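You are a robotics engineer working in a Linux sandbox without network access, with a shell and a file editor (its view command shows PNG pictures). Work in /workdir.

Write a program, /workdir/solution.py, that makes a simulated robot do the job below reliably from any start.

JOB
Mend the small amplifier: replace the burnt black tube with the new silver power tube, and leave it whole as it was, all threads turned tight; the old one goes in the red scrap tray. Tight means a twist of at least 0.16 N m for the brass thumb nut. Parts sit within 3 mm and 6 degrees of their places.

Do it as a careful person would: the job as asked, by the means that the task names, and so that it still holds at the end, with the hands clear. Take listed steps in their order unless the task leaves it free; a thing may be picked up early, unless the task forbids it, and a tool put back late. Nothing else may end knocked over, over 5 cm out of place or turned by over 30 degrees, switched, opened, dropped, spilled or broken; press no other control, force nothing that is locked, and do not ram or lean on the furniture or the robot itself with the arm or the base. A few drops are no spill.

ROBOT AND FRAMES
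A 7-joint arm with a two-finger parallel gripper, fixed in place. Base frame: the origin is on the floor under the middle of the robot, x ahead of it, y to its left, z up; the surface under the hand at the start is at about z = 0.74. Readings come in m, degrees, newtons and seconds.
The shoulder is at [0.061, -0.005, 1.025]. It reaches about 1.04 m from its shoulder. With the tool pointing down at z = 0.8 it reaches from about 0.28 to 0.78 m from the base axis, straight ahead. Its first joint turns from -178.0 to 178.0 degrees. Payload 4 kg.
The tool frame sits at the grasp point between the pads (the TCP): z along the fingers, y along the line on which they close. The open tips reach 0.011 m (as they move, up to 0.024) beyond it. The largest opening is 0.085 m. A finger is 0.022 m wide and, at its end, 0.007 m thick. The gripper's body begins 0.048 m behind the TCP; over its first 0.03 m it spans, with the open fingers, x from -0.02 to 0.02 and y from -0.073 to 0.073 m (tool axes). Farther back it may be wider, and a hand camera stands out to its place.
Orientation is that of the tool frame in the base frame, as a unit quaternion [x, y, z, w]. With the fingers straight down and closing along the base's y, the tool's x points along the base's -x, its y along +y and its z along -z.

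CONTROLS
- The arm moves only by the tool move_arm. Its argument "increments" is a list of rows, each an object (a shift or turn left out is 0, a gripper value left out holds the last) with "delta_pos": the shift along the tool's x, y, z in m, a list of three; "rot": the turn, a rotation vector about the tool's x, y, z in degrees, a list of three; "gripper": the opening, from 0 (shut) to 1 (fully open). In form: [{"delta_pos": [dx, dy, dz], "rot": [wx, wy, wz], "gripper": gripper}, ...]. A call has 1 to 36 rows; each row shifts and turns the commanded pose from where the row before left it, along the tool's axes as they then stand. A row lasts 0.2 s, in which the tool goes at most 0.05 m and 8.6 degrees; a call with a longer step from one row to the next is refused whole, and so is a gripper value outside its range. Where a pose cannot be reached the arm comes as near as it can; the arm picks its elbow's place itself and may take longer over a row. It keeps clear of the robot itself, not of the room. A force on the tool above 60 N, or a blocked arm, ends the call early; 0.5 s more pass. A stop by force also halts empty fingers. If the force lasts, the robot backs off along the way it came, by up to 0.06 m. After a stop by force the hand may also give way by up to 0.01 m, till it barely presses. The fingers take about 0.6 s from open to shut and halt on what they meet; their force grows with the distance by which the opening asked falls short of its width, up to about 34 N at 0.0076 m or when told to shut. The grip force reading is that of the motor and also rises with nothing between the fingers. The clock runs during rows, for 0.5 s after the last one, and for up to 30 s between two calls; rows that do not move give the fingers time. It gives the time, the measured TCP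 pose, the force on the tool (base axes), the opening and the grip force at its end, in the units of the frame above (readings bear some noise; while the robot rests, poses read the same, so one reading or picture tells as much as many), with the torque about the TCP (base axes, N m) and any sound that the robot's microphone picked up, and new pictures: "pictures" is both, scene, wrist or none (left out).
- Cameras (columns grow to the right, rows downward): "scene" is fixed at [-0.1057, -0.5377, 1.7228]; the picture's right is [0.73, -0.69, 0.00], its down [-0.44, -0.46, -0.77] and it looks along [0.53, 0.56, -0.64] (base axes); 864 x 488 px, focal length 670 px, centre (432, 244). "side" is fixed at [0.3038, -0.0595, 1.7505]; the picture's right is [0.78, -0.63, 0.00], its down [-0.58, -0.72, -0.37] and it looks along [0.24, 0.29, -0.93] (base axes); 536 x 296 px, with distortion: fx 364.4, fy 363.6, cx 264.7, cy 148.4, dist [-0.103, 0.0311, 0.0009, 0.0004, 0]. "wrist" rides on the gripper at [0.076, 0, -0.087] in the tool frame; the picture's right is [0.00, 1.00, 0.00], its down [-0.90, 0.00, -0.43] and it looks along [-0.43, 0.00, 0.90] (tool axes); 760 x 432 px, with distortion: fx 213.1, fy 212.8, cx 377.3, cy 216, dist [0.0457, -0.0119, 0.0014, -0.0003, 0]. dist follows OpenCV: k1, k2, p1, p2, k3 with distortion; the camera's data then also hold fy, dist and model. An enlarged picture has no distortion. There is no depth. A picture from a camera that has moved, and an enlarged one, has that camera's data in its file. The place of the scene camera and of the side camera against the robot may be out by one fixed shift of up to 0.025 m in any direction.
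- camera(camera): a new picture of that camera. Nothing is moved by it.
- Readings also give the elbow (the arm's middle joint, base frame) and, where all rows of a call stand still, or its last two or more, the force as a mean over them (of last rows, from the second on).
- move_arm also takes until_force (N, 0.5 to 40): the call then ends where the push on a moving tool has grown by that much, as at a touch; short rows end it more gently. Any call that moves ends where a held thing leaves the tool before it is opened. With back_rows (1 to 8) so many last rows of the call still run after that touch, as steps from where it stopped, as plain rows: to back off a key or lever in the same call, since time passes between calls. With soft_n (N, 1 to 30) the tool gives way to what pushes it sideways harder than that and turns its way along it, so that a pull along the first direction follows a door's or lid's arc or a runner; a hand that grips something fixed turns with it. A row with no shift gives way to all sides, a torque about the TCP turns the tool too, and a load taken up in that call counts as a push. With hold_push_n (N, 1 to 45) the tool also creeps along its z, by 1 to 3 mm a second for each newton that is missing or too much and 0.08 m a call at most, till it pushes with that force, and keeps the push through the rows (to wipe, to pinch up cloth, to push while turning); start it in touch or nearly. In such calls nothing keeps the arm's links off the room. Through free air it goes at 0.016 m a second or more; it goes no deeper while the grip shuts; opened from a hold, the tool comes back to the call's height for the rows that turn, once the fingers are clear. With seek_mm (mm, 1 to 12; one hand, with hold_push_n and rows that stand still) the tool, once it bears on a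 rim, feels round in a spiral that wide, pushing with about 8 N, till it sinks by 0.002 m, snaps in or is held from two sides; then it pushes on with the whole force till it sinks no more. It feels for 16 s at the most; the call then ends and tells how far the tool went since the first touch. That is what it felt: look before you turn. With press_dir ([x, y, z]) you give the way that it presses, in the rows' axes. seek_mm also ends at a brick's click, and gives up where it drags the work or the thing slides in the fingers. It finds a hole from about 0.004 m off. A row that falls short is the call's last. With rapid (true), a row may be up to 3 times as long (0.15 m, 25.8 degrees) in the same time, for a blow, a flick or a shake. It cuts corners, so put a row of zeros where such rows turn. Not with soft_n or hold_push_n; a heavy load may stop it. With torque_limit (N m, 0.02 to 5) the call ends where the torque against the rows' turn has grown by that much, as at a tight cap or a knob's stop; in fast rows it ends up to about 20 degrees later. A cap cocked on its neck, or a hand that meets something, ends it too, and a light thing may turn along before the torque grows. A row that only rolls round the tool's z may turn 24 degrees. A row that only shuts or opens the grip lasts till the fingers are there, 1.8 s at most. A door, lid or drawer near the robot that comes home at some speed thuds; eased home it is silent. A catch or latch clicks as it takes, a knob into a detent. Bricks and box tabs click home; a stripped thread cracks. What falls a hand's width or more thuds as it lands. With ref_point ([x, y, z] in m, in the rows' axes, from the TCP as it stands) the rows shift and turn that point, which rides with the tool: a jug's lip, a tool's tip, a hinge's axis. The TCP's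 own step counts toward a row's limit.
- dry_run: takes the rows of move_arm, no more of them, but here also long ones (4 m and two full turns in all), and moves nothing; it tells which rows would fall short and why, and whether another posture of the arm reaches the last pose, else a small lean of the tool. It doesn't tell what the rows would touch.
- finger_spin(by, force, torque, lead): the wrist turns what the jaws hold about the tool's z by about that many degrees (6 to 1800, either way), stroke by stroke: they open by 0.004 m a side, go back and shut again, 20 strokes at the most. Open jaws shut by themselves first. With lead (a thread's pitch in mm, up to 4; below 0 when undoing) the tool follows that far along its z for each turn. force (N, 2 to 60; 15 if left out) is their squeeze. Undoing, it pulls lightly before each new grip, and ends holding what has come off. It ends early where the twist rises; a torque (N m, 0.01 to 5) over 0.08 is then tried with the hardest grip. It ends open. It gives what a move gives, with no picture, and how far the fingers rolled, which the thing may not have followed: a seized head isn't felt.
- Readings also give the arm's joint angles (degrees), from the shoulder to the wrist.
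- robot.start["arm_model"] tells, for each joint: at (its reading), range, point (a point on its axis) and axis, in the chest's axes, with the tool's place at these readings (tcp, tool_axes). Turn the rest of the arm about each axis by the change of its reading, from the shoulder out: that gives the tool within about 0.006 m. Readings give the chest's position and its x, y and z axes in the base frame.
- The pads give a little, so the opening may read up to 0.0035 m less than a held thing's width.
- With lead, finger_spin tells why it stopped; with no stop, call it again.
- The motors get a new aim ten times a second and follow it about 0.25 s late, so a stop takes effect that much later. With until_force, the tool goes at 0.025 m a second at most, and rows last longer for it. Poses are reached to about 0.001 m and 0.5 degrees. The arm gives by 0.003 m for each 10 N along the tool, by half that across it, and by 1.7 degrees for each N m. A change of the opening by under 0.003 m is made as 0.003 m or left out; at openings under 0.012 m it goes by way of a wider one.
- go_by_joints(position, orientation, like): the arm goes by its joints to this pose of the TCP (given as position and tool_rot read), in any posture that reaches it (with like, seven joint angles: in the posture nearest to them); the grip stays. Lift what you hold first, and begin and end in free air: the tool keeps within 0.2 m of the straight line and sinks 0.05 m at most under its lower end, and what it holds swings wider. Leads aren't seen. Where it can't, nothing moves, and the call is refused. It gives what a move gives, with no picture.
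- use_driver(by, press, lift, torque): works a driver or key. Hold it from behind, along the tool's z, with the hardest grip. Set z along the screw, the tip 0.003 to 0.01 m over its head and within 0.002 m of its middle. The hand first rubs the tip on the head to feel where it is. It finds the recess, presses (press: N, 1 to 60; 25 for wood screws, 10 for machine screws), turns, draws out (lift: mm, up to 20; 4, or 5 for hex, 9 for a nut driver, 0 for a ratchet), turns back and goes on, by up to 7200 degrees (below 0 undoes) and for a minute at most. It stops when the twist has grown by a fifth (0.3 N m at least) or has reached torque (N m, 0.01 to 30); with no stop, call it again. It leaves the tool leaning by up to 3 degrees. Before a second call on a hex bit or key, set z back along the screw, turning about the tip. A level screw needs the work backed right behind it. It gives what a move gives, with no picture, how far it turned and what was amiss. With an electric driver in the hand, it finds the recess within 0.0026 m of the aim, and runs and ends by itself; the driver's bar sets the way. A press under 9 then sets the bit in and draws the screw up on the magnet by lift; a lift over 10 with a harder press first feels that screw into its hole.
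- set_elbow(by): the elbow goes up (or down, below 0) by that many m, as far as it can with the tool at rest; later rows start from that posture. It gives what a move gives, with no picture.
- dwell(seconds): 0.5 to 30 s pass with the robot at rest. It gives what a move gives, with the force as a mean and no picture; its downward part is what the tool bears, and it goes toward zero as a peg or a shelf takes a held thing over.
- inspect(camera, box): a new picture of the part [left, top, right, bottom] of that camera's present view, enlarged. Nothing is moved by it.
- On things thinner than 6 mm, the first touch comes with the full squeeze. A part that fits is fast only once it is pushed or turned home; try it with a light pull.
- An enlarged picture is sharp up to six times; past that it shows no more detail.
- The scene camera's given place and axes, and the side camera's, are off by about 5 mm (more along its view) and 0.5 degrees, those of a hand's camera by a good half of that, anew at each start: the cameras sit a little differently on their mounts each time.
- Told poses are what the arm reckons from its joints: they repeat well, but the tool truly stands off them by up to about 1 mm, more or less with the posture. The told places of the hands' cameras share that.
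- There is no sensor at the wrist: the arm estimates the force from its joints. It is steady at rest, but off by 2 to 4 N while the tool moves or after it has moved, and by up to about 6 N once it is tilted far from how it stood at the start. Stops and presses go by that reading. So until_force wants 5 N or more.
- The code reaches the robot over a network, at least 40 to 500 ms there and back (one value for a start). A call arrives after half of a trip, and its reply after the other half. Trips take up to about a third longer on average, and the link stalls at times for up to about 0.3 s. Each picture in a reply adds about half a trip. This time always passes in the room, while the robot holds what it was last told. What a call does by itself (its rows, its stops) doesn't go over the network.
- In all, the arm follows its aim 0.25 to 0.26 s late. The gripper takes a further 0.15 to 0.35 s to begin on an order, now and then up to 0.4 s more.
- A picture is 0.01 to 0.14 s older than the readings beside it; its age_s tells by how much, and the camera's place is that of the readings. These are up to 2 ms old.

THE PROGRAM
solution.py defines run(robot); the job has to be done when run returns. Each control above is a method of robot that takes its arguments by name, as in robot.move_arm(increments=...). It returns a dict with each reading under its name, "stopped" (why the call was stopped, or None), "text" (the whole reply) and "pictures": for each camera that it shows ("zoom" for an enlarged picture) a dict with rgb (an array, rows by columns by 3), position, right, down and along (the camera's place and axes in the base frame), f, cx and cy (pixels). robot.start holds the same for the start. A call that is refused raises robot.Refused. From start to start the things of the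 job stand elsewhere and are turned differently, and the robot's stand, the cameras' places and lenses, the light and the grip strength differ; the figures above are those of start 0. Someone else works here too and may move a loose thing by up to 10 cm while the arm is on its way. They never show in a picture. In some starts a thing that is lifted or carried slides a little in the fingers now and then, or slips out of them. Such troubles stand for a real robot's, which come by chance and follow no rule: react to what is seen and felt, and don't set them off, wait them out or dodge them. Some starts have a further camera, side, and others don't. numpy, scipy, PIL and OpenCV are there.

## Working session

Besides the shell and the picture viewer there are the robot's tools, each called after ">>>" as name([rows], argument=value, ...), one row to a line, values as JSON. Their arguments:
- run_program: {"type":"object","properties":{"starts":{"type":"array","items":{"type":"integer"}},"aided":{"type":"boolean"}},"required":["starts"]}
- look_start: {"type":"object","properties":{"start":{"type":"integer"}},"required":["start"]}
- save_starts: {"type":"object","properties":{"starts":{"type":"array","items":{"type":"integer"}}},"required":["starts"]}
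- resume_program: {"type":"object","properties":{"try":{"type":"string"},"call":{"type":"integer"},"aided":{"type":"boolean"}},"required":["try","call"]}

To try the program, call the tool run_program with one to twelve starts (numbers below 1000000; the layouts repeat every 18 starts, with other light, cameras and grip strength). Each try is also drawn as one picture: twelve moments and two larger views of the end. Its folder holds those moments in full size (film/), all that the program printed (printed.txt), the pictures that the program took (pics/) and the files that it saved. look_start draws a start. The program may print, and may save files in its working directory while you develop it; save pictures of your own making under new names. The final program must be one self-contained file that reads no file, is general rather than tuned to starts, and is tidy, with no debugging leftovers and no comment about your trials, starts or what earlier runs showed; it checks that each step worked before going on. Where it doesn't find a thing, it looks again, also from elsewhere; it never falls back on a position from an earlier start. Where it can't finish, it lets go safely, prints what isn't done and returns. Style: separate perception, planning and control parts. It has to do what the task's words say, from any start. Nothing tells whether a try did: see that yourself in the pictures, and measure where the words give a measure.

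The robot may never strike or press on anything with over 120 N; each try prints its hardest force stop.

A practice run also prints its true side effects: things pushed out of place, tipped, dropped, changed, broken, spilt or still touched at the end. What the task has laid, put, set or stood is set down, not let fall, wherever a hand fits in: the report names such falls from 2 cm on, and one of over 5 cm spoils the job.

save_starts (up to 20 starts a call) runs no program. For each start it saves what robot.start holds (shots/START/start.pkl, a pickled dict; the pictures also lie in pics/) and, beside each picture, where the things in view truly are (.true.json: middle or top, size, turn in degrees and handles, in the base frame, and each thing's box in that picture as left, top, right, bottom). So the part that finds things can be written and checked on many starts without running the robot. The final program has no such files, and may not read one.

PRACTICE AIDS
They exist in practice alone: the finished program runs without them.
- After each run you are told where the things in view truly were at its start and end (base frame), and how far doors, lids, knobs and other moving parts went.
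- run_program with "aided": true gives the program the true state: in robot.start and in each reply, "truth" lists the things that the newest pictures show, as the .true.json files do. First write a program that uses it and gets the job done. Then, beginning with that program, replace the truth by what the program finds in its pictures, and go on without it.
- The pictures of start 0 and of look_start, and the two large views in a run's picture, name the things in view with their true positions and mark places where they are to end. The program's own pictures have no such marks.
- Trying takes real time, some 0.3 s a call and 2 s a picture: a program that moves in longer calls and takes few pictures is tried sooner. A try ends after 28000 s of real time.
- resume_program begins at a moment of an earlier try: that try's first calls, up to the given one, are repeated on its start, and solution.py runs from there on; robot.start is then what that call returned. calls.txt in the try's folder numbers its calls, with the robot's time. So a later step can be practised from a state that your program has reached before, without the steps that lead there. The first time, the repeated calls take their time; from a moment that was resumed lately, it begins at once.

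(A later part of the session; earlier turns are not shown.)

```bash
cd /workdir && wc -l src/*.py && cat src/00_head.py src/10_shapes.py
```

```text
  146 src/00_head.py
  110 src/10_shapes.py
  238 src/20_vision.py
   71 src/25_sight.py
  271 src/30_planning.py
  115 src/40_control.py
  492 src/50_job.py
  117 src/90_dev.py
 1560 total
"""Replace the burnt tube of the small amplifier.

The nuts come off and are laid on the cage, the cage goes onto the board and the keeper bar onto the
edge of the chassis. The black tube goes into the scrap tray, the silver one into its socket, and the
rest goes back on in reverse order.

Lengths are in metres and angles in degrees. A pose is a 4 x 4 matrix. The amplifier's own frame
lies on the board under the middle of the cage: x to its back, y to its left, z up.
"""
import functools
import itertools
from typing import NamedTuple

import cv2
import numpy as np
from scipy.optimize import least_squares
from scipy.spatial.transform import Rotation

# ======================================================================================
# Dimensions
# ======================================================================================

BENCH_LEVEL, BOARD_THICKNESS = 0.74, 0.007
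BOARD_LEVEL = BENCH_LEVEL + BOARD_THICKNESS
BOARD_X, BOARD_Y = (-0.18, 0.16), (-0.28, 0.26)     # the board in the amplifier's frame
CHASSIS_TOP, SOCKET_TOP, KEEPER_TOP, CAGE_TOP, STUD_TOP, NUT_TOP = 0.05, 0.064, 0.136, 0.142, 0.153, 0.154
STUD_Y, SOCKET_Y = 0.058, 0.026
PITCH, THREAD = 0.001, 0.0056                       # a nut's way per turn, and the least that it goes in all
SPIGOT, TUBE_LENGTH, TUBE_RADIUS = 0.012, 0.071, 0.016
TUBE_MIDDLE, TUBE_GRIP = 0.03, 0.036                # where it balances and where it is held, from the foot of its base
TRAY_FLOOR = 0.004
CAMERA = np.array([[0.0, -0.902, -0.432, 0.076],    # the hand camera in the tool frame
                   [1.0, 0.0, 0.0, 0.0],
                   [0.0, -0.432, 0.902, -0.087],
                   [0.0, 0.0, 0.0, 1.0]])
FULL_OPENING = 0.085
UP = np.array([0.0, 0.0, 1.0])


class Trouble(Exception):
    """A step did not work."""


# ======================================================================================
# Geometry
# ======================================================================================

def pose_of(position=(0, 0, 0), axes=np.eye(3)):
    pose = np.eye(4)
    pose[:3, :3], pose[:3, 3] = axes, position
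    return pose


def frame(position=(0, 0, 0), yaw=0.0, pitch=0.0):
    return pose_of(position, Rotation.from_euler('ZY', [yaw, pitch], degrees=True).as_matrix())


def motion(step):
    """The pose of a shift and a rotation vector; several steps give several poses."""
    step = np.asarray(step, float)
    poses = np.zeros(step.shape[:-1] + (4, 4))
    poses[..., :3, :3] = Rotation.from_rotvec(step[..., 3:], degrees=True).as_matrix()
    poses[..., :3, 3], poses[..., 3, 3] = step[..., :3], 1.0
    return poses


def step_between(start, end):
    """The shift and rotation vector, in the axes of start, that lead to end."""
    change = np.linalg.inv(start) @ end
    return np.r_[change[:3, 3], Rotation.from_matrix(change[:3, :3]).as_rotvec(degrees=True)]


def shifted(pose, offset):
    return pose_of(pose[:3, 3] + offset, pose[:3, :3])


def raised(pose, height):
    return shifted(pose, height * UP)


def carry(pose, points):
    """Points given in a pose's frame, seen from outside it."""
    return points @ np.swapaxes(pose[..., :3, :3], -1, -2) + pose[..., None, :3, 3]


def spot(pose, *point):
    return pose[:3, :3] @ point + pose[:3, 3]


def yaw_of(pose):
    return np.degrees(np.arctan2(pose[1, 0], pose[0, 0]))


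def wrap(angle):
    return (angle + 180.0) % 360.0 - 180.0


def tool_pose(position, heading, lean=0.0):
    """The tool pointing down, its camera looking toward heading, its body leaning that way by lean."""
    return frame(position, heading) @ frame(pitch=180.0 + lean)


def stance_of(pose):
    """The heading and the lean of a tool pose."""
    heading = np.degrees(np.arctan2(-pose[0, 1], pose[1, 1]))
    ahead = frame(yaw=heading)[:3, 0]
    return heading, np.degrees(np.arctan2(-pose[:3, 2] @ ahead, -pose[2, 2]))


def corners(low, high):
    return np.array(list(itertools.product(*zip(low, high))))


def prism(x_range, polygon, gap=None):
    """Points on a prism along x over a polygon in y and z: its corners, or all over it, gap apart."""
    polygon = np.array(polygon, float)
    if gap is None:
        return np.array([(x, *corner) for x in x_range for corner in polygon])
    rim = np.vstack([np.linspace(a, b, int(np.linalg.norm(b - a) / gap) + 1, endpoint=False)
                     for a, b in zip(polygon, np.roll(polygon, -1, axis=0))])
    middle = polygon.mean(axis=0)
    shares = np.arange(0, 1, 2 * gap / np.ptp(polygon, axis=0).min())[1:]
    ends = [(x, *point) for x in x_range for share in shares for point in middle + share * (rim[::2] - middle)]
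    return np.array([(x, *point) for x in np.linspace(*x_range, int(np.ptp(x_range) / gap) + 2) for point in rim] + ends)


def oblong(y_range, z_range):
    return [(y_range[0], z_range[0]), (y_range[1], z_range[0]), (y_range[1], z_range[1]), (y_range[0], z_range[1])]


def hand_parts(opening):
    """The hand as prisms in the tool frame: those that its camera sees, and those farther back."""
    swing = 0.0376 - (FULL_OPENING - opening) / 2
    y, z = opening / 2, np.sqrt(0.0571 ** 2 - swing ** 2) - 0.032     # the inner corner of a finger tip
    finger = [(0.011, oblong((y, y + 0.0075), (z - 0.0375, z))),
              (0.008, [(y + 0.0075, z - 0.008), (y + 0.014, z - 0.012), (y + 0.016, z - 0.03), (y + 0.0075, z - 0.03)]),
              (0.0135, [(y + 0.002, z - 0.03), (y + 0.016, z - 0.03), (y + 0.032, z - 0.047), (y + 0.03, z - 0.057), (y + 0.002, z - 0.05)]),
              (0.0195, [(y + 0.002, z - 0.04), (y + 0.013, z - 0.04), (0.022, -0.08), (0.007, -0.075)]),
              (0.0135, [(y + 0.02, z - 0.05), (y + 0.032, z - 0.047), (0.069, -0.065 - swing / 2), (0.045, -0.09), (0.03, -0.085)])]
    front = [((-half, half), np.array(polygon) * (side, 1)) for half, polygon in finger for side in (-1, 1)]
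    front.append(((-0.03, 0.03), oblong((-0.038, 0.038), (-0.1, -0.057))))
    back = [((-0.042, 0.042), oblong((-0.042, 0.042), (-0.2, -0.09))), ((-0.045, 0.045), oblong((-0.06, 0.06), (-0.36, -0.2))),
            ((0.06, 0.1), oblong((-0.016, 0.016), (-0.135, -0.08))), ((0.035, 0.085), oblong((-0.046, 0.046), (-0.175, -0.135))),
            ((-0.055, -0.035), oblong((-0.018, 0.018), (-0.125, -0.085)))]
    return front, back


# ======================================================================================
# Perception: what the parts look like
# ======================================================================================

def arc(radius, count, centre=(0, 0, 0), start=0.0, end=360.0):
    """Edge points along a level circle: rows of position and tangent."""
    angle = np.radians(start + (np.arange(count) + 0.5) * (end - start) / count)
    cos, sin, zero = np.cos(angle), np.sin(angle), np.zeros(count)
    return np.c_[np.c_[cos, sin, zero] * radius + centre, -sin, cos, zero]


def cylinder(radius, heights):
    return np.vstack([arc(radius, 16, (0, 0, z))[:, :3] for z in heights])


def line(start, end, count):
    start, end = np.array(start, float), np.array(end, float)
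    share = (np.arange(count)[:, None] + 0.5) / count
    return np.c_[start + share * (end - start), np.tile((end - start) / np.linalg.norm(end - start), (count, 1))]


def rectangle(length, width, gap, corner=0.0, centre=(0, 0, 0)):
    """Edge points, gap apart, along the straight parts of a level rectangle."""
    x, y, sides = length / 2, width / 2, []
    for sign in (-1, 1):
        sides.append(line((corner - x, sign * y, 0), (x - corner, sign * y, 0), round(length / gap)))
        sides.append(line((sign * x, corner - y, 0), (sign * x, y - corner, 0), round(1.5 * width / gap)))
    return np.vstack(sides) + np.r_[centre, 0, 0, 0]


class Shape:
    """A part's edges and coloured patches in its own frame, whose origin is the middle of its top.

    rest is the origin's height over what the part lies on, period the turn after which it looks the
    same, bounds a box around it. A patch is a colour, points that have it and points that do not.
    swivel is how far a fit may turn it between the pads.
    """

    def __init__(self, name, edges, rest, period, bounds, patches=(), swivel=0.0):
        self.name, self.edges, self.rest, self.period = name, np.vstack(edges), rest, period
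        self.bounds, self.patches, self.swivel = bounds, patches, swivel

    def outline(self, eye):
        return self.edges

    def skin(self):
        x, y, z = zip(*self.bounds)
        return prism(x, oblong(y, z), 0.007) if self.period else cylinder(x[1], z)


class TubeShape(Shape):
    """A tube: x runs from the foot of the base toward the dome. Its outline depends on the view."""

    def __init__(self, name):
        dome = np.radians(np.linspace(10, 86, 14))
        along = np.r_[np.linspace(-0.008, -0.004, 5), np.linspace(0.002, 0.015, 9), np.linspace(0.021, 0.051, 11)]
        self.along = np.r_[along, 0.053 + 0.018 * np.sin(dome)]
        self.radius = np.r_[[0.004] * 5, [0.016] * 9, [0.015] * 11, 0.015 * np.cos(dome)]
        self.slope = np.r_[np.zeros(25), -0.015 / 0.018 * np.tan(dome)]
        base = np.array([(x, y, 0.012) for x in (0.004, 0.008, 0.013) for y in (-0.009, -0.003, 0.003, 0.009)])
        around = np.array([(x, y, 0) for x in (0.004, 0.012) for y in (-0.024, 0.024)])
        glass = np.vstack([base + (0.02, 0, 0), base + (0.045, 0, 0)])
        super().__init__(name, [np.zeros((0, 6))], TUBE_RADIUS, 360, ((-SPIGOT, -0.016, -0.016), (TUBE_LENGTH, 0.016, 0.016)),
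                         [('brown', base, around), ('brown', base, glass)])

    def skin(self):
        profile = [(-SPIGOT, 0.004), (0.0, TUBE_RADIUS), *zip(self.along, self.radius)]
        return np.vstack([arc(radius, 16, (0, 0, x))[:, [2, 0, 1]] for x, radius in profile])

    def outline(self, eye):
        toward = np.arctan2(eye[2], eye[1])
        grazing = (self.radius - self.slope * (self.along - eye[0])) / np.hypot(eye[1], eye[2])
        seen, edges = np.abs(grazing) < 1, []
        for sign in (-1, 1):
            angle = toward + sign * np.arccos(grazing[seen])
            ring = np.c_[np.cos(angle), np.sin(angle)]
            points = np.c_[self.along[seen], ring * self.radius[seen, None]]
            tangents = np.cross(np.c_[-self.slope[seen], ring], points - eye)
            edges.append(np.c_[points, tangents / np.linalg.norm(tangents, axis=1)[:, None]])
        for x in (0.0, 0.017):
            rim = arc(TUBE_RADIUS, 14, (0, 0, x), np.degrees(toward) - 70, np.degrees(toward) + 70)
            edges.append(rim[:, [2, 0, 1, 5, 3, 4]])
        return np.vstack(edges)


def holes(radius, count, x, z=0.0):
    return np.vstack([arc(radius, count, (sign * x, 0, z)) for sign in (-1, 1)])


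NUT = Shape('nut', [arc(0.0117, 32), arc(0.0035, 16)], 0.012, 0, ((-0.012, -0.012, -0.012), (0.012, 0.012, 0)),
            [('brass', arc(0.008, 16)[:, :3], arc(0.019, 16)[:, :3])])
CAGE = Shape('cage', [rectangle(0.148, 0.048, 0.005), holes(0.004, 14, STUD_Y)], 0.092, 180,
             ((-0.074, -0.024, -0.092), (0.074, 0.024, 0)), swivel=15)
KEEPER = Shape('keeper bar', [rectangle(0.136, 0.034, 0.005, 0.008), holes(0.00375, 14, STUD_Y), holes(0.01325, 20, SOCKET_Y)],
               0.008, 180, ((-0.068, -0.017, -0.008), (0.068, 0.017, 0)),
               [('orange', rectangle(0.125, 0.026, 0.008)[:, :3], rectangle(0.15, 0.05, 0.008)[:, :3])], swivel=24)
TRAY = Shape('scrap tray', [rectangle(0.11, 0.075, 0.005, 0.006)], 0.03, 180, ((-0.055, -0.0375, -0.03), (0.055, 0.0375, 0)),
             [('red', rectangle(0.1, 0.065, 0.008)[:, :3], rectangle(0.125, 0.09, 0.008)[:, :3])])
STAND = Shape('tube stand', [arc(0.022, 36), arc(0.0045, 12)], 0.014, 0, ((-0.0225, -0.0225, -0.014), (0.0225, 0.0225, 0)),
              [('wood', arc(0.014, 16)[:, :3], arc(0.04, 16)[:, :3])])
TUBE = TubeShape('tube')
STUD = Shape('stud', [arc(0.0022, 20), arc(0.003, 20, (0, 0, -0.0008))], 0.0, 0, None)
LID = Shape('cage with its nuts', [rectangle(0.048, 0.148, 0.005, 0.0, (0, 0, CAGE_TOP - NUT_TOP))]
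            + [arc(0.0117, 28, (0, y, 0)) for y in (-STUD_Y, STUD_Y)], NUT_TOP, 180, None,
            [('brass', arc(0.008, 12, (0, y, 0))[:, :3], arc(0.022, 12, (0, y, 0))[:, :3]) for y in (-STUD_Y, STUD_Y)])

# Colours as hue and least saturation in the plane of log(red / green) and log(green / blue).
COLOURS = {'red': (8, 0.5), 'brown': (18, 0.25), 'orange': (45, 0.5), 'brass': (76, 0.5), 'wood': (66, 0.3)}
```

```bash
cd /workdir && cat src/20_vision.py src/25_sight.py
```

```text
# ======================================================================================
# Perception: finding shapes in pictures
# ======================================================================================

def edge_field(image, blur=1.0):
    """Per pixel the edge's direction as a doubled-angle vector, of length near 1 on a clear edge."""
    level = cv2.GaussianBlur(np.log(image + 15.0), (0, 0), blur)
    level += 1.5 * (level - level.mean(axis=2, keepdims=True))
    gx, gy = cv2.Sobel(level, -1, 1, 0), cv2.Sobel(level, -1, 0, 1)
    xx, yy, xy = (gx * gx).sum(axis=2), (gy * gy).sum(axis=2), (gx * gy).sum(axis=2)
    floor = 4.0 * np.median(xx + yy) + 0.02
    return np.dstack([xx - yy, 2 * xy]) / (xx + yy + floor)[..., None]


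def colour_map(image, colour):
    """Per pixel how much it has a colour, from 0 to 1."""
    level = np.log(cv2.GaussianBlur(image, (0, 0), 1.0) + 6.0)
    a, b = level[..., 0] - level[..., 1], level[..., 1] - level[..., 2]
    hue, saturation = COLOURS[colour]
    off = wrap(np.degrees(np.arctan2(b, a)) - hue)
    return np.exp(-(off / 22.0) ** 4) * np.clip(2.0 * np.hypot(a, b) / saturation - 1.0, 0, 1)


class Picture:
    """A picture with its camera. For the hand camera, mount corrects the told pose."""

    def __init__(self, data, mount=np.eye(4), opening=None):
        self.image = np.asarray(data['rgb'], np.float32)
        axes = Rotation.from_matrix(np.array([data['right'], data['down'], data['along']]).T).as_matrix()
        self.told = pose_of(data['position'], axes)
        self.pose = self.told @ mount
        self.focal = np.array([data['f'], data.get('fy', data['f'])])
        self.centre = np.array([data['cx'], data['cy']])
        self.dist = data.get('dist')
        self.size = np.array(self.image.shape[1::-1])
        self.clear = np.zeros(self.image.shape[:2], np.uint8)
        self.clear[3:-3, 3:-3] = 1
        self.cache = {}
        if opening is not None:
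            tool = self.told @ np.linalg.inv(CAMERA)
            for part in hand_parts(opening)[0]:
                self.hide(carry(tool, prism(*part)))

    def hide(self, points):
        """Leave out what lies behind the hull of some points."""
        cv2.fillConvexPoly(self.clear, cv2.convexHull(self.project(points).round().astype(np.int32)), 0)

    def project(self, points, pose=None):
        pose = self.pose if pose is None else pose
        local = (points - pose[:3, 3]) @ pose[:3, :3]
        flat = np.clip(local[..., :2] / np.maximum(local[..., 2:], 1e-3), -20, 20)
        if self.dist is not None:
            k1, k2, p1, p2, k3 = self.dist
            x, y = flat[..., 0], flat[..., 1]
            r2 = np.minimum(x * x + y * y, 4.5)
            gain = 1 + r2 * (k1 + r2 * (k2 + r2 * k3))
            flat = np.stack([x * gain + 2 * p1 * x * y + p2 * (r2 + 2 * x * x),
                             y * gain + p1 * (r2 + 2 * y * y) + 2 * p2 * x * y], -1)
        return flat * self.focal + self.centre

    def scale(self, point):
        """Pixels per metre at a point."""
        return self.focal[0] / max((point - self.pose[:3, 3]) @ self.pose[:3, 2], 1e-3)

    def sample(self, layer, pixels):
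        """The values of a layer at pixels, and whether these are in plain view."""
        at = np.clip(np.rint(pixels), 0, self.size - 1).astype(int)
        return layer[at[..., 1], at[..., 0]], self.clear[at[..., 1], at[..., 0]] > 0

    def layer(self, kind, spread=0.0):
        """The edge field or a colour map, made once."""
        key = kind, round(spread)
        if key not in self.cache:
            if kind == 'edges':
                self.cache[key] = edge_field(self.image, 1.0 + 0.7 * key[1])
            else:
                self.cache[key] = colour_map(self.image, kind)
        return self.cache[key]

    def outline(self, shape, pose):
        return shape.outline(spot(np.linalg.inv(pose), *self.pose[:3, 3]))

    def trace(self, edges, poses):
        """Pixels and unit normals of edge points."""
        pixels = self.project(carry(poses, edges[:, :3]))
        along = self.project(carry(poses, edges[:, :3] + 1e-4 * edges[:, 3:])) - pixels
        along /= np.linalg.norm(along, axis=-1, keepdims=True) + 1e-12
        return pixels, along[..., ::-1] * (-1, 1)

    def top_view(self, middle, reach, cell):
        """The level plane through middle as a square picture (columns along x, rows along y)."""
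        steps = np.arange(-round(reach / cell), round(reach / cell) + 1) * cell
        points = np.stack(np.broadcast_arrays(steps[None, :], steps[:, None], 0.0), -1) + middle
        pixels = self.project(points).astype(np.float32)
        image = cv2.GaussianBlur(self.image, (0, 0), max(0.4 * cell * self.scale(middle), 0.3))
        return (cv2.remap(image, pixels, None, cv2.INTER_LINEAR, borderMode=cv2.BORDER_REPLICATE),
                cv2.remap(self.clear, pixels, None, cv2.INTER_NEAREST).astype(np.float32), points)


def likeness(picture, shape, poses, spread=0.0):
    """How well a shape shows at each of some similar poses: about 1 for clear edges all round."""
    pixels, normals = picture.trace(picture.outline(shape, poses[len(poses) // 2]), poses)
    field, seen = picture.sample(picture.layer('edges', spread), pixels)
    nx, ny = normals[..., 0], normals[..., 1]
    support = seen * (field[..., 0] * (nx * nx - ny * ny) + field[..., 1] * 2 * nx * ny)
    score = support.sum(-1) / np.maximum(seen.sum(-1), 0.6 * seen.shape[-1])
    for colour, *places in shape.patches:
        for sign, points in zip((1, -1), places):
            values, seen = picture.sample(picture.layer(colour), picture.project(carry(poses, points)))
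            score += sign * 0.5 / len(shape.patches) * (values * seen).sum(-1) / np.maximum(seen.sum(-1), 1)
    return score


def sweep(picture, shape, pose, spans, gap):
    """The best pose on a grid around a guess; spans are its half widths, gap its step as a length."""
    lever = np.abs(picture.outline(shape, pose)[:, :3]).max()
    gaps = [gap] * 3 + [np.degrees(gap / lever)] * 3
    grids = [np.linspace(-span, span, 2 * int(np.ceil(span / step)) + 1) for span, step in zip(spans, gaps)]
    poses = pose @ motion(np.stack(np.meshgrid(*grids, indexing='ij'), -1).reshape(-1, 6))
    spread = min(0.6 * gap * picture.scale(pose[:3, 3]), 5.0)
    chunks = np.array_split(poses, len(poses) // 2000 + 1)
    return poses[np.concatenate([likeness(picture, shape, chunk, spread) for chunk in chunks]).argmax()]


def scan(picture, shape, middle, reach, cell=0.0015, count=3):
    """The likeliest poses of a shape that lies level anywhere within reach of middle."""
    eye = picture.pose[:3, 3] - middle

    def flattened(points, turn):
        points = carry(turn, points)
        return eye[:2] + (points[:, :2] - eye[:2]) * (eye[2] / (eye[2] - points[:, 2:]))

    stencils = []
    colours = sorted({patch[0] for patch in shape.patches})
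    for yaw in np.arange(0, shape.period or 1, 5):
        turn = frame(yaw=yaw)
        edges = shape.outline(eye @ turn[:3, :3])
        at = flattened(edges[:, :3], turn)
        along = flattened(edges[:, :3] + 1e-4 * edges[:, 3:], turn) - at
        angle = 2 * np.arctan2(along[:, 1], along[:, 0])
        marks = [(at, 0, -np.cos(angle)), (at, 1, -np.sin(angle))]
        for colour, *places in shape.patches:
            marks += [(flattened(points, turn), 2 + colours.index(colour), sign * 0.5 / len(shape.patches))
                      for sign, points in zip((1, -1), places)]
        stencils.append((yaw, marks))
    half = int(max(np.abs(mark[0]).max() for _, marks in stencils for mark in marks) / cell) + 1
    image, clear, points = picture.top_view(middle, reach + half * cell, cell)
    layers = np.dstack([edge_field(image)] + [colour_map(image, colour) for colour in colours]) * clear[..., None]
    scores = []
    for _, marks in stencils:
        kernel = np.zeros((2 * half + 1, 2 * half + 1, layers.shape[2]), np.float32)
        for at, channel, weight in marks:
            columns, rows = np.rint(at / cell).astype(int).T + half
            np.add.at(kernel[..., channel], (rows, columns), weight / len(at))
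        scores.append(cv2.matchTemplate(layers, kernel, cv2.TM_CCORR))
    best, which, poses = np.max(scores, axis=0), np.argmax(scores, axis=0), []
    for _ in range(count):
        row, column = np.unravel_index(best.argmax(), best.shape)
        poses.append(frame(points[row + half, column + half], stencils[which[row, column]][0]))
        cv2.circle(best, (int(column), int(row)), int(0.012 / cell), -1, -1)
    return poses


def nearest_edges(picture, pixels, normals, window):
    """For each pixel the distance along its normal to the likeliest edge, and a weight for it."""
    offsets = np.arange(-window - 1.5, window + 1.51, 0.5)
    sideways = normals[:, None, None, ::-1] * (-1, 1) * np.array([-1.5, 0, 1.5])[:, None]
    at = pixels[:, None, None] + offsets[:, None, None] * normals[:, None, None] + sideways
    at = at.reshape(len(pixels), -1, 2).astype(np.float32)
    profile = cv2.remap(picture.image, at, None, cv2.INTER_LINEAR, borderMode=cv2.BORDER_REPLICATE)
    profile = profile.reshape(len(pixels), len(offsets), 3, 3).mean(axis=2)
    change = profile[:, 4:] + profile[:, 3:-1] - profile[:, 1:-3] - profile[:, :-4]
    change = np.linalg.norm(change + 1.5 * (change - change.mean(axis=2, keepdims=True)), axis=2)
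    contrast = change / (profile[:, 2:-2].mean(axis=2) + 30.0)
    peaks = (change[:, 1:-1] >= change[:, :-2]) & (change[:, 1:-1] >= change[:, 2:])
    clarity = contrast[:, 1:-1] / (contrast[:, 1:-1] + 0.4)
    best = (peaks * clarity * np.exp(-(offsets[3:-3] / window) ** 2)).argmax(axis=1)
    rows = np.arange(len(pixels))
    before, peak, after = (change[rows, best + k] for k in range(3))
    offset = offsets[3:-3][best] + 0.25 * (before - after) / np.minimum(before - 2 * peak + after, -1e-6)
    return np.clip(offset, -window, window), (peaks * clarity)[rows, best] * picture.sample(picture.clear, pixels)[1]


def refine(picture, shape, pose, freedom, slack=0.0015):
    """Draw a shape's outline onto the picture's edges; freedom is how far each coordinate may stray."""
    freedom = np.array(freedom, float)
    free, step = np.flatnonzero(freedom), np.zeros(6)
    probes = np.diag([1e-4] * 3 + [0.1] * 3)[free]
    widest = np.clip(slack * picture.scale(pose[:3, 3]), 3.0, 14.0)
    for window in np.geomspace(widest, 2.0, 7):
        current = pose @ motion(step)
        edges = picture.outline(shape, current)
        pixels, normals = picture.trace(edges, current)
        offsets, weights = nearest_edges(picture, pixels, normals, window)
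        moved = picture.project(carry(pose @ motion(step + probes), edges[:, :3]))
        slopes = ((moved - pixels) * normals).sum(-1).T / probes.sum(axis=1) * freedom[free]
        change = np.zeros(len(free))
        for _ in range(4):
            trust = weights / (1 + ((offsets - slopes @ change) / (0.35 * window)) ** 2)
            change = np.linalg.solve(slopes.T @ (trust[:, None] * slopes) + np.eye(len(free)),
                                     slopes.T @ (trust * offsets) - step[free] / freedom[free])
        step[free] += change * freedom[free]
    return pose @ motion(step)


def rate(picture, shape, pose):
    return float(likeness(picture, shape, pose[None])[0])


def find_board(pictures):
    """The amplifier's frame, roughly, from the blue board with its paler surround; and how sure that is."""
    cell, middle = 0.006, np.array([0.45, 0.0, BOARD_LEVEL])
    blue, seen = 0.0, 0.0
    for picture in pictures:
        image, clear, points = picture.top_view(middle, 1.1, cell)
        level = np.log(image + 6.0)
        tint = level[..., 2] - level[..., 0]
        weight = clear * (image.mean(axis=2) > 45) * (np.abs(level[..., 0] - level[..., 1]) < 0.25)
        tint -= np.percentile(tint[weight > 0], 70) if weight.any() else 0.0
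        blue, seen = blue + weight * np.clip(tint / 0.12 + 0.7, -1, 1) - 0.5 * (clear - weight), seen + clear
    blue = (blue / np.maximum(seen, 1)).astype(np.float32)
    half = int(0.4 / cell)
    steps = np.arange(-half, half + 1) * cell
    grid = np.stack(np.broadcast_arrays(steps[None, :], steps[:, None], 0.0), -1)
    centres = points[half:-half, half:-half]
    best = (-1.0, None)
    for yaw in np.arange(-120, 121, 3):
        x, y, _ = np.moveaxis(grid @ frame(yaw=yaw)[:3, :3], -1, 0)
        outside = np.maximum(np.abs(x - np.mean(BOARD_X)) - np.ptp(BOARD_X) / 2, np.abs(y - np.mean(BOARD_Y)) - np.ptp(BOARD_Y) / 2)
        inner, outer = (outside < 0) & ((x < -0.06) | (np.abs(y) > 0.12)), (outside > 0) & (outside < 0.04)
        score = cv2.matchTemplate(blue, (inner / inner.sum() - outer / outer.sum()).astype(np.float32), cv2.TM_CCORR)
        score[centres @ frame(yaw=yaw)[:3, 0] < 0.25] = -1
        at = np.unravel_index(score.argmax(), score.shape)
        if score[at] > best[0]:
            best = (float(score[at]), frame(centres[at], yaw))
    return best[1], best[0]


LYING = (0.01, 0.01, 0, 0, 0, 5)             # how far a fit may stray: a thing that lies level,
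HELD = (0.002, 0.001, 0, 0, 0, 1.0)          # one that has kept its place in the fingers,
SLID = (0.005, 0.001, 0.005, 0, 0, 1.0)      # and one that has slid between them
FAINT, LIKELY, SURE = 0.35, 0.55, 0.95       # levels of likeness


def best_fit(picture, shape, guesses, freedom, slack=0.002):
    """The best of the fits from several guesses, and its likeness."""
    if not shape.period:
        freedom = (*freedom[:5], 0)
    fits = [refine(picture, shape, guess, freedom, slack) for guess in guesses]
    return max(((fit, rate(picture, shape, fit)) for fit in fits), key=lambda found: found[1])


def find_near(picture, shape, pose, reach=0.008, freedom=LYING):
    """A shape close to where it is expected."""
    spans = (reach, reach, 0, 0, 0, 600 * reach if shape.period else 0)
    return best_fit(picture, shape, [sweep(picture, shape, pose, spans, max(reach / 8, 0.0005))], freedom)


def find_around(picture, shape, middles, reach, allowed=lambda pose: True):
    """A shape lying level around any of some points; None if there is no place for it."""
    guesses = [pose for middle in middles for pose in scan(picture, shape, middle, reach) if allowed(pose)]
    return best_fit(picture, shape, guesses, LYING, 0.003) if guesses else (None, 0.0)


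def find_in_fingers(picture, shape, pose):
    """A held shape: where it was if that fits about as well, else wherever it has slid between the pads."""
    kept, kept_score = best_fit(picture, shape, [pose], HELD)
    guesses = [kept, sweep(picture, shape, pose, (0.014, 0, 0.014, 0, shape.swivel, 0), 0.0015)]
    freedom = np.add(SLID, (0, 0, 0, 0, shape.swivel / 3, 0))
    fits = [(kept, kept_score)] + [best_fit(picture, shape, [guess], freedom) for guess in guesses]

    def merit(fit):
        way = np.linalg.norm(carry(fit[0], shape.skin()) - carry(kept, shape.skin()), axis=1).mean()
        return fit[1] - (0.08 + 12 * way if way else 0.0)

    return max(fits, key=merit)


def calibrate(sightings, amplifier):
    """The hand camera's mounting error and the amplifier's frame, from nuts seen in many pictures.

    A sighting is a picture, a nut's place in the amplifier's frame and the pixel of its middle.
    """
    spread = np.array([0.003] * 3 + [0.4] * 3 + [0.05, 0.05, 0.001, 10.0])

    def unpack(values):
        values = values * spread
        return motion(values[:6]), amplifier @ frame(values[6:9], values[9])

    def misses(values):
        mount, pose = unpack(values)
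        return np.array([(picture.project(spot(pose, *place), picture.told @ mount) - pixel) / picture.scale(spot(pose, *place))
                         for picture, place, pixel in sightings])

    def costs(values):
        return np.r_[misses(values).ravel() / 0.0003, values]

    values = least_squares(costs, np.zeros(10), loss='soft_l1', f_scale=2.0, diff_step=1e-4).x
    return (*unpack(values), float(np.median(np.linalg.norm(misses(values), axis=1))))


def glass_brightness(picture, tube):
    """How bright the glass of a tube looks."""
    toward = spot(np.linalg.inv(tube), *picture.pose[:3, 3])
    angle = np.degrees(np.arctan2(toward[2], toward[1]))
    points = np.vstack([arc(0.013, 7, (0, 0, x), angle - 40, angle + 40)[:, [2, 0, 1]] for x in np.linspace(0.025, 0.06, 8)])
    return float(np.median(picture.sample(picture.image, picture.project(carry(tube, points)))[0]))
```

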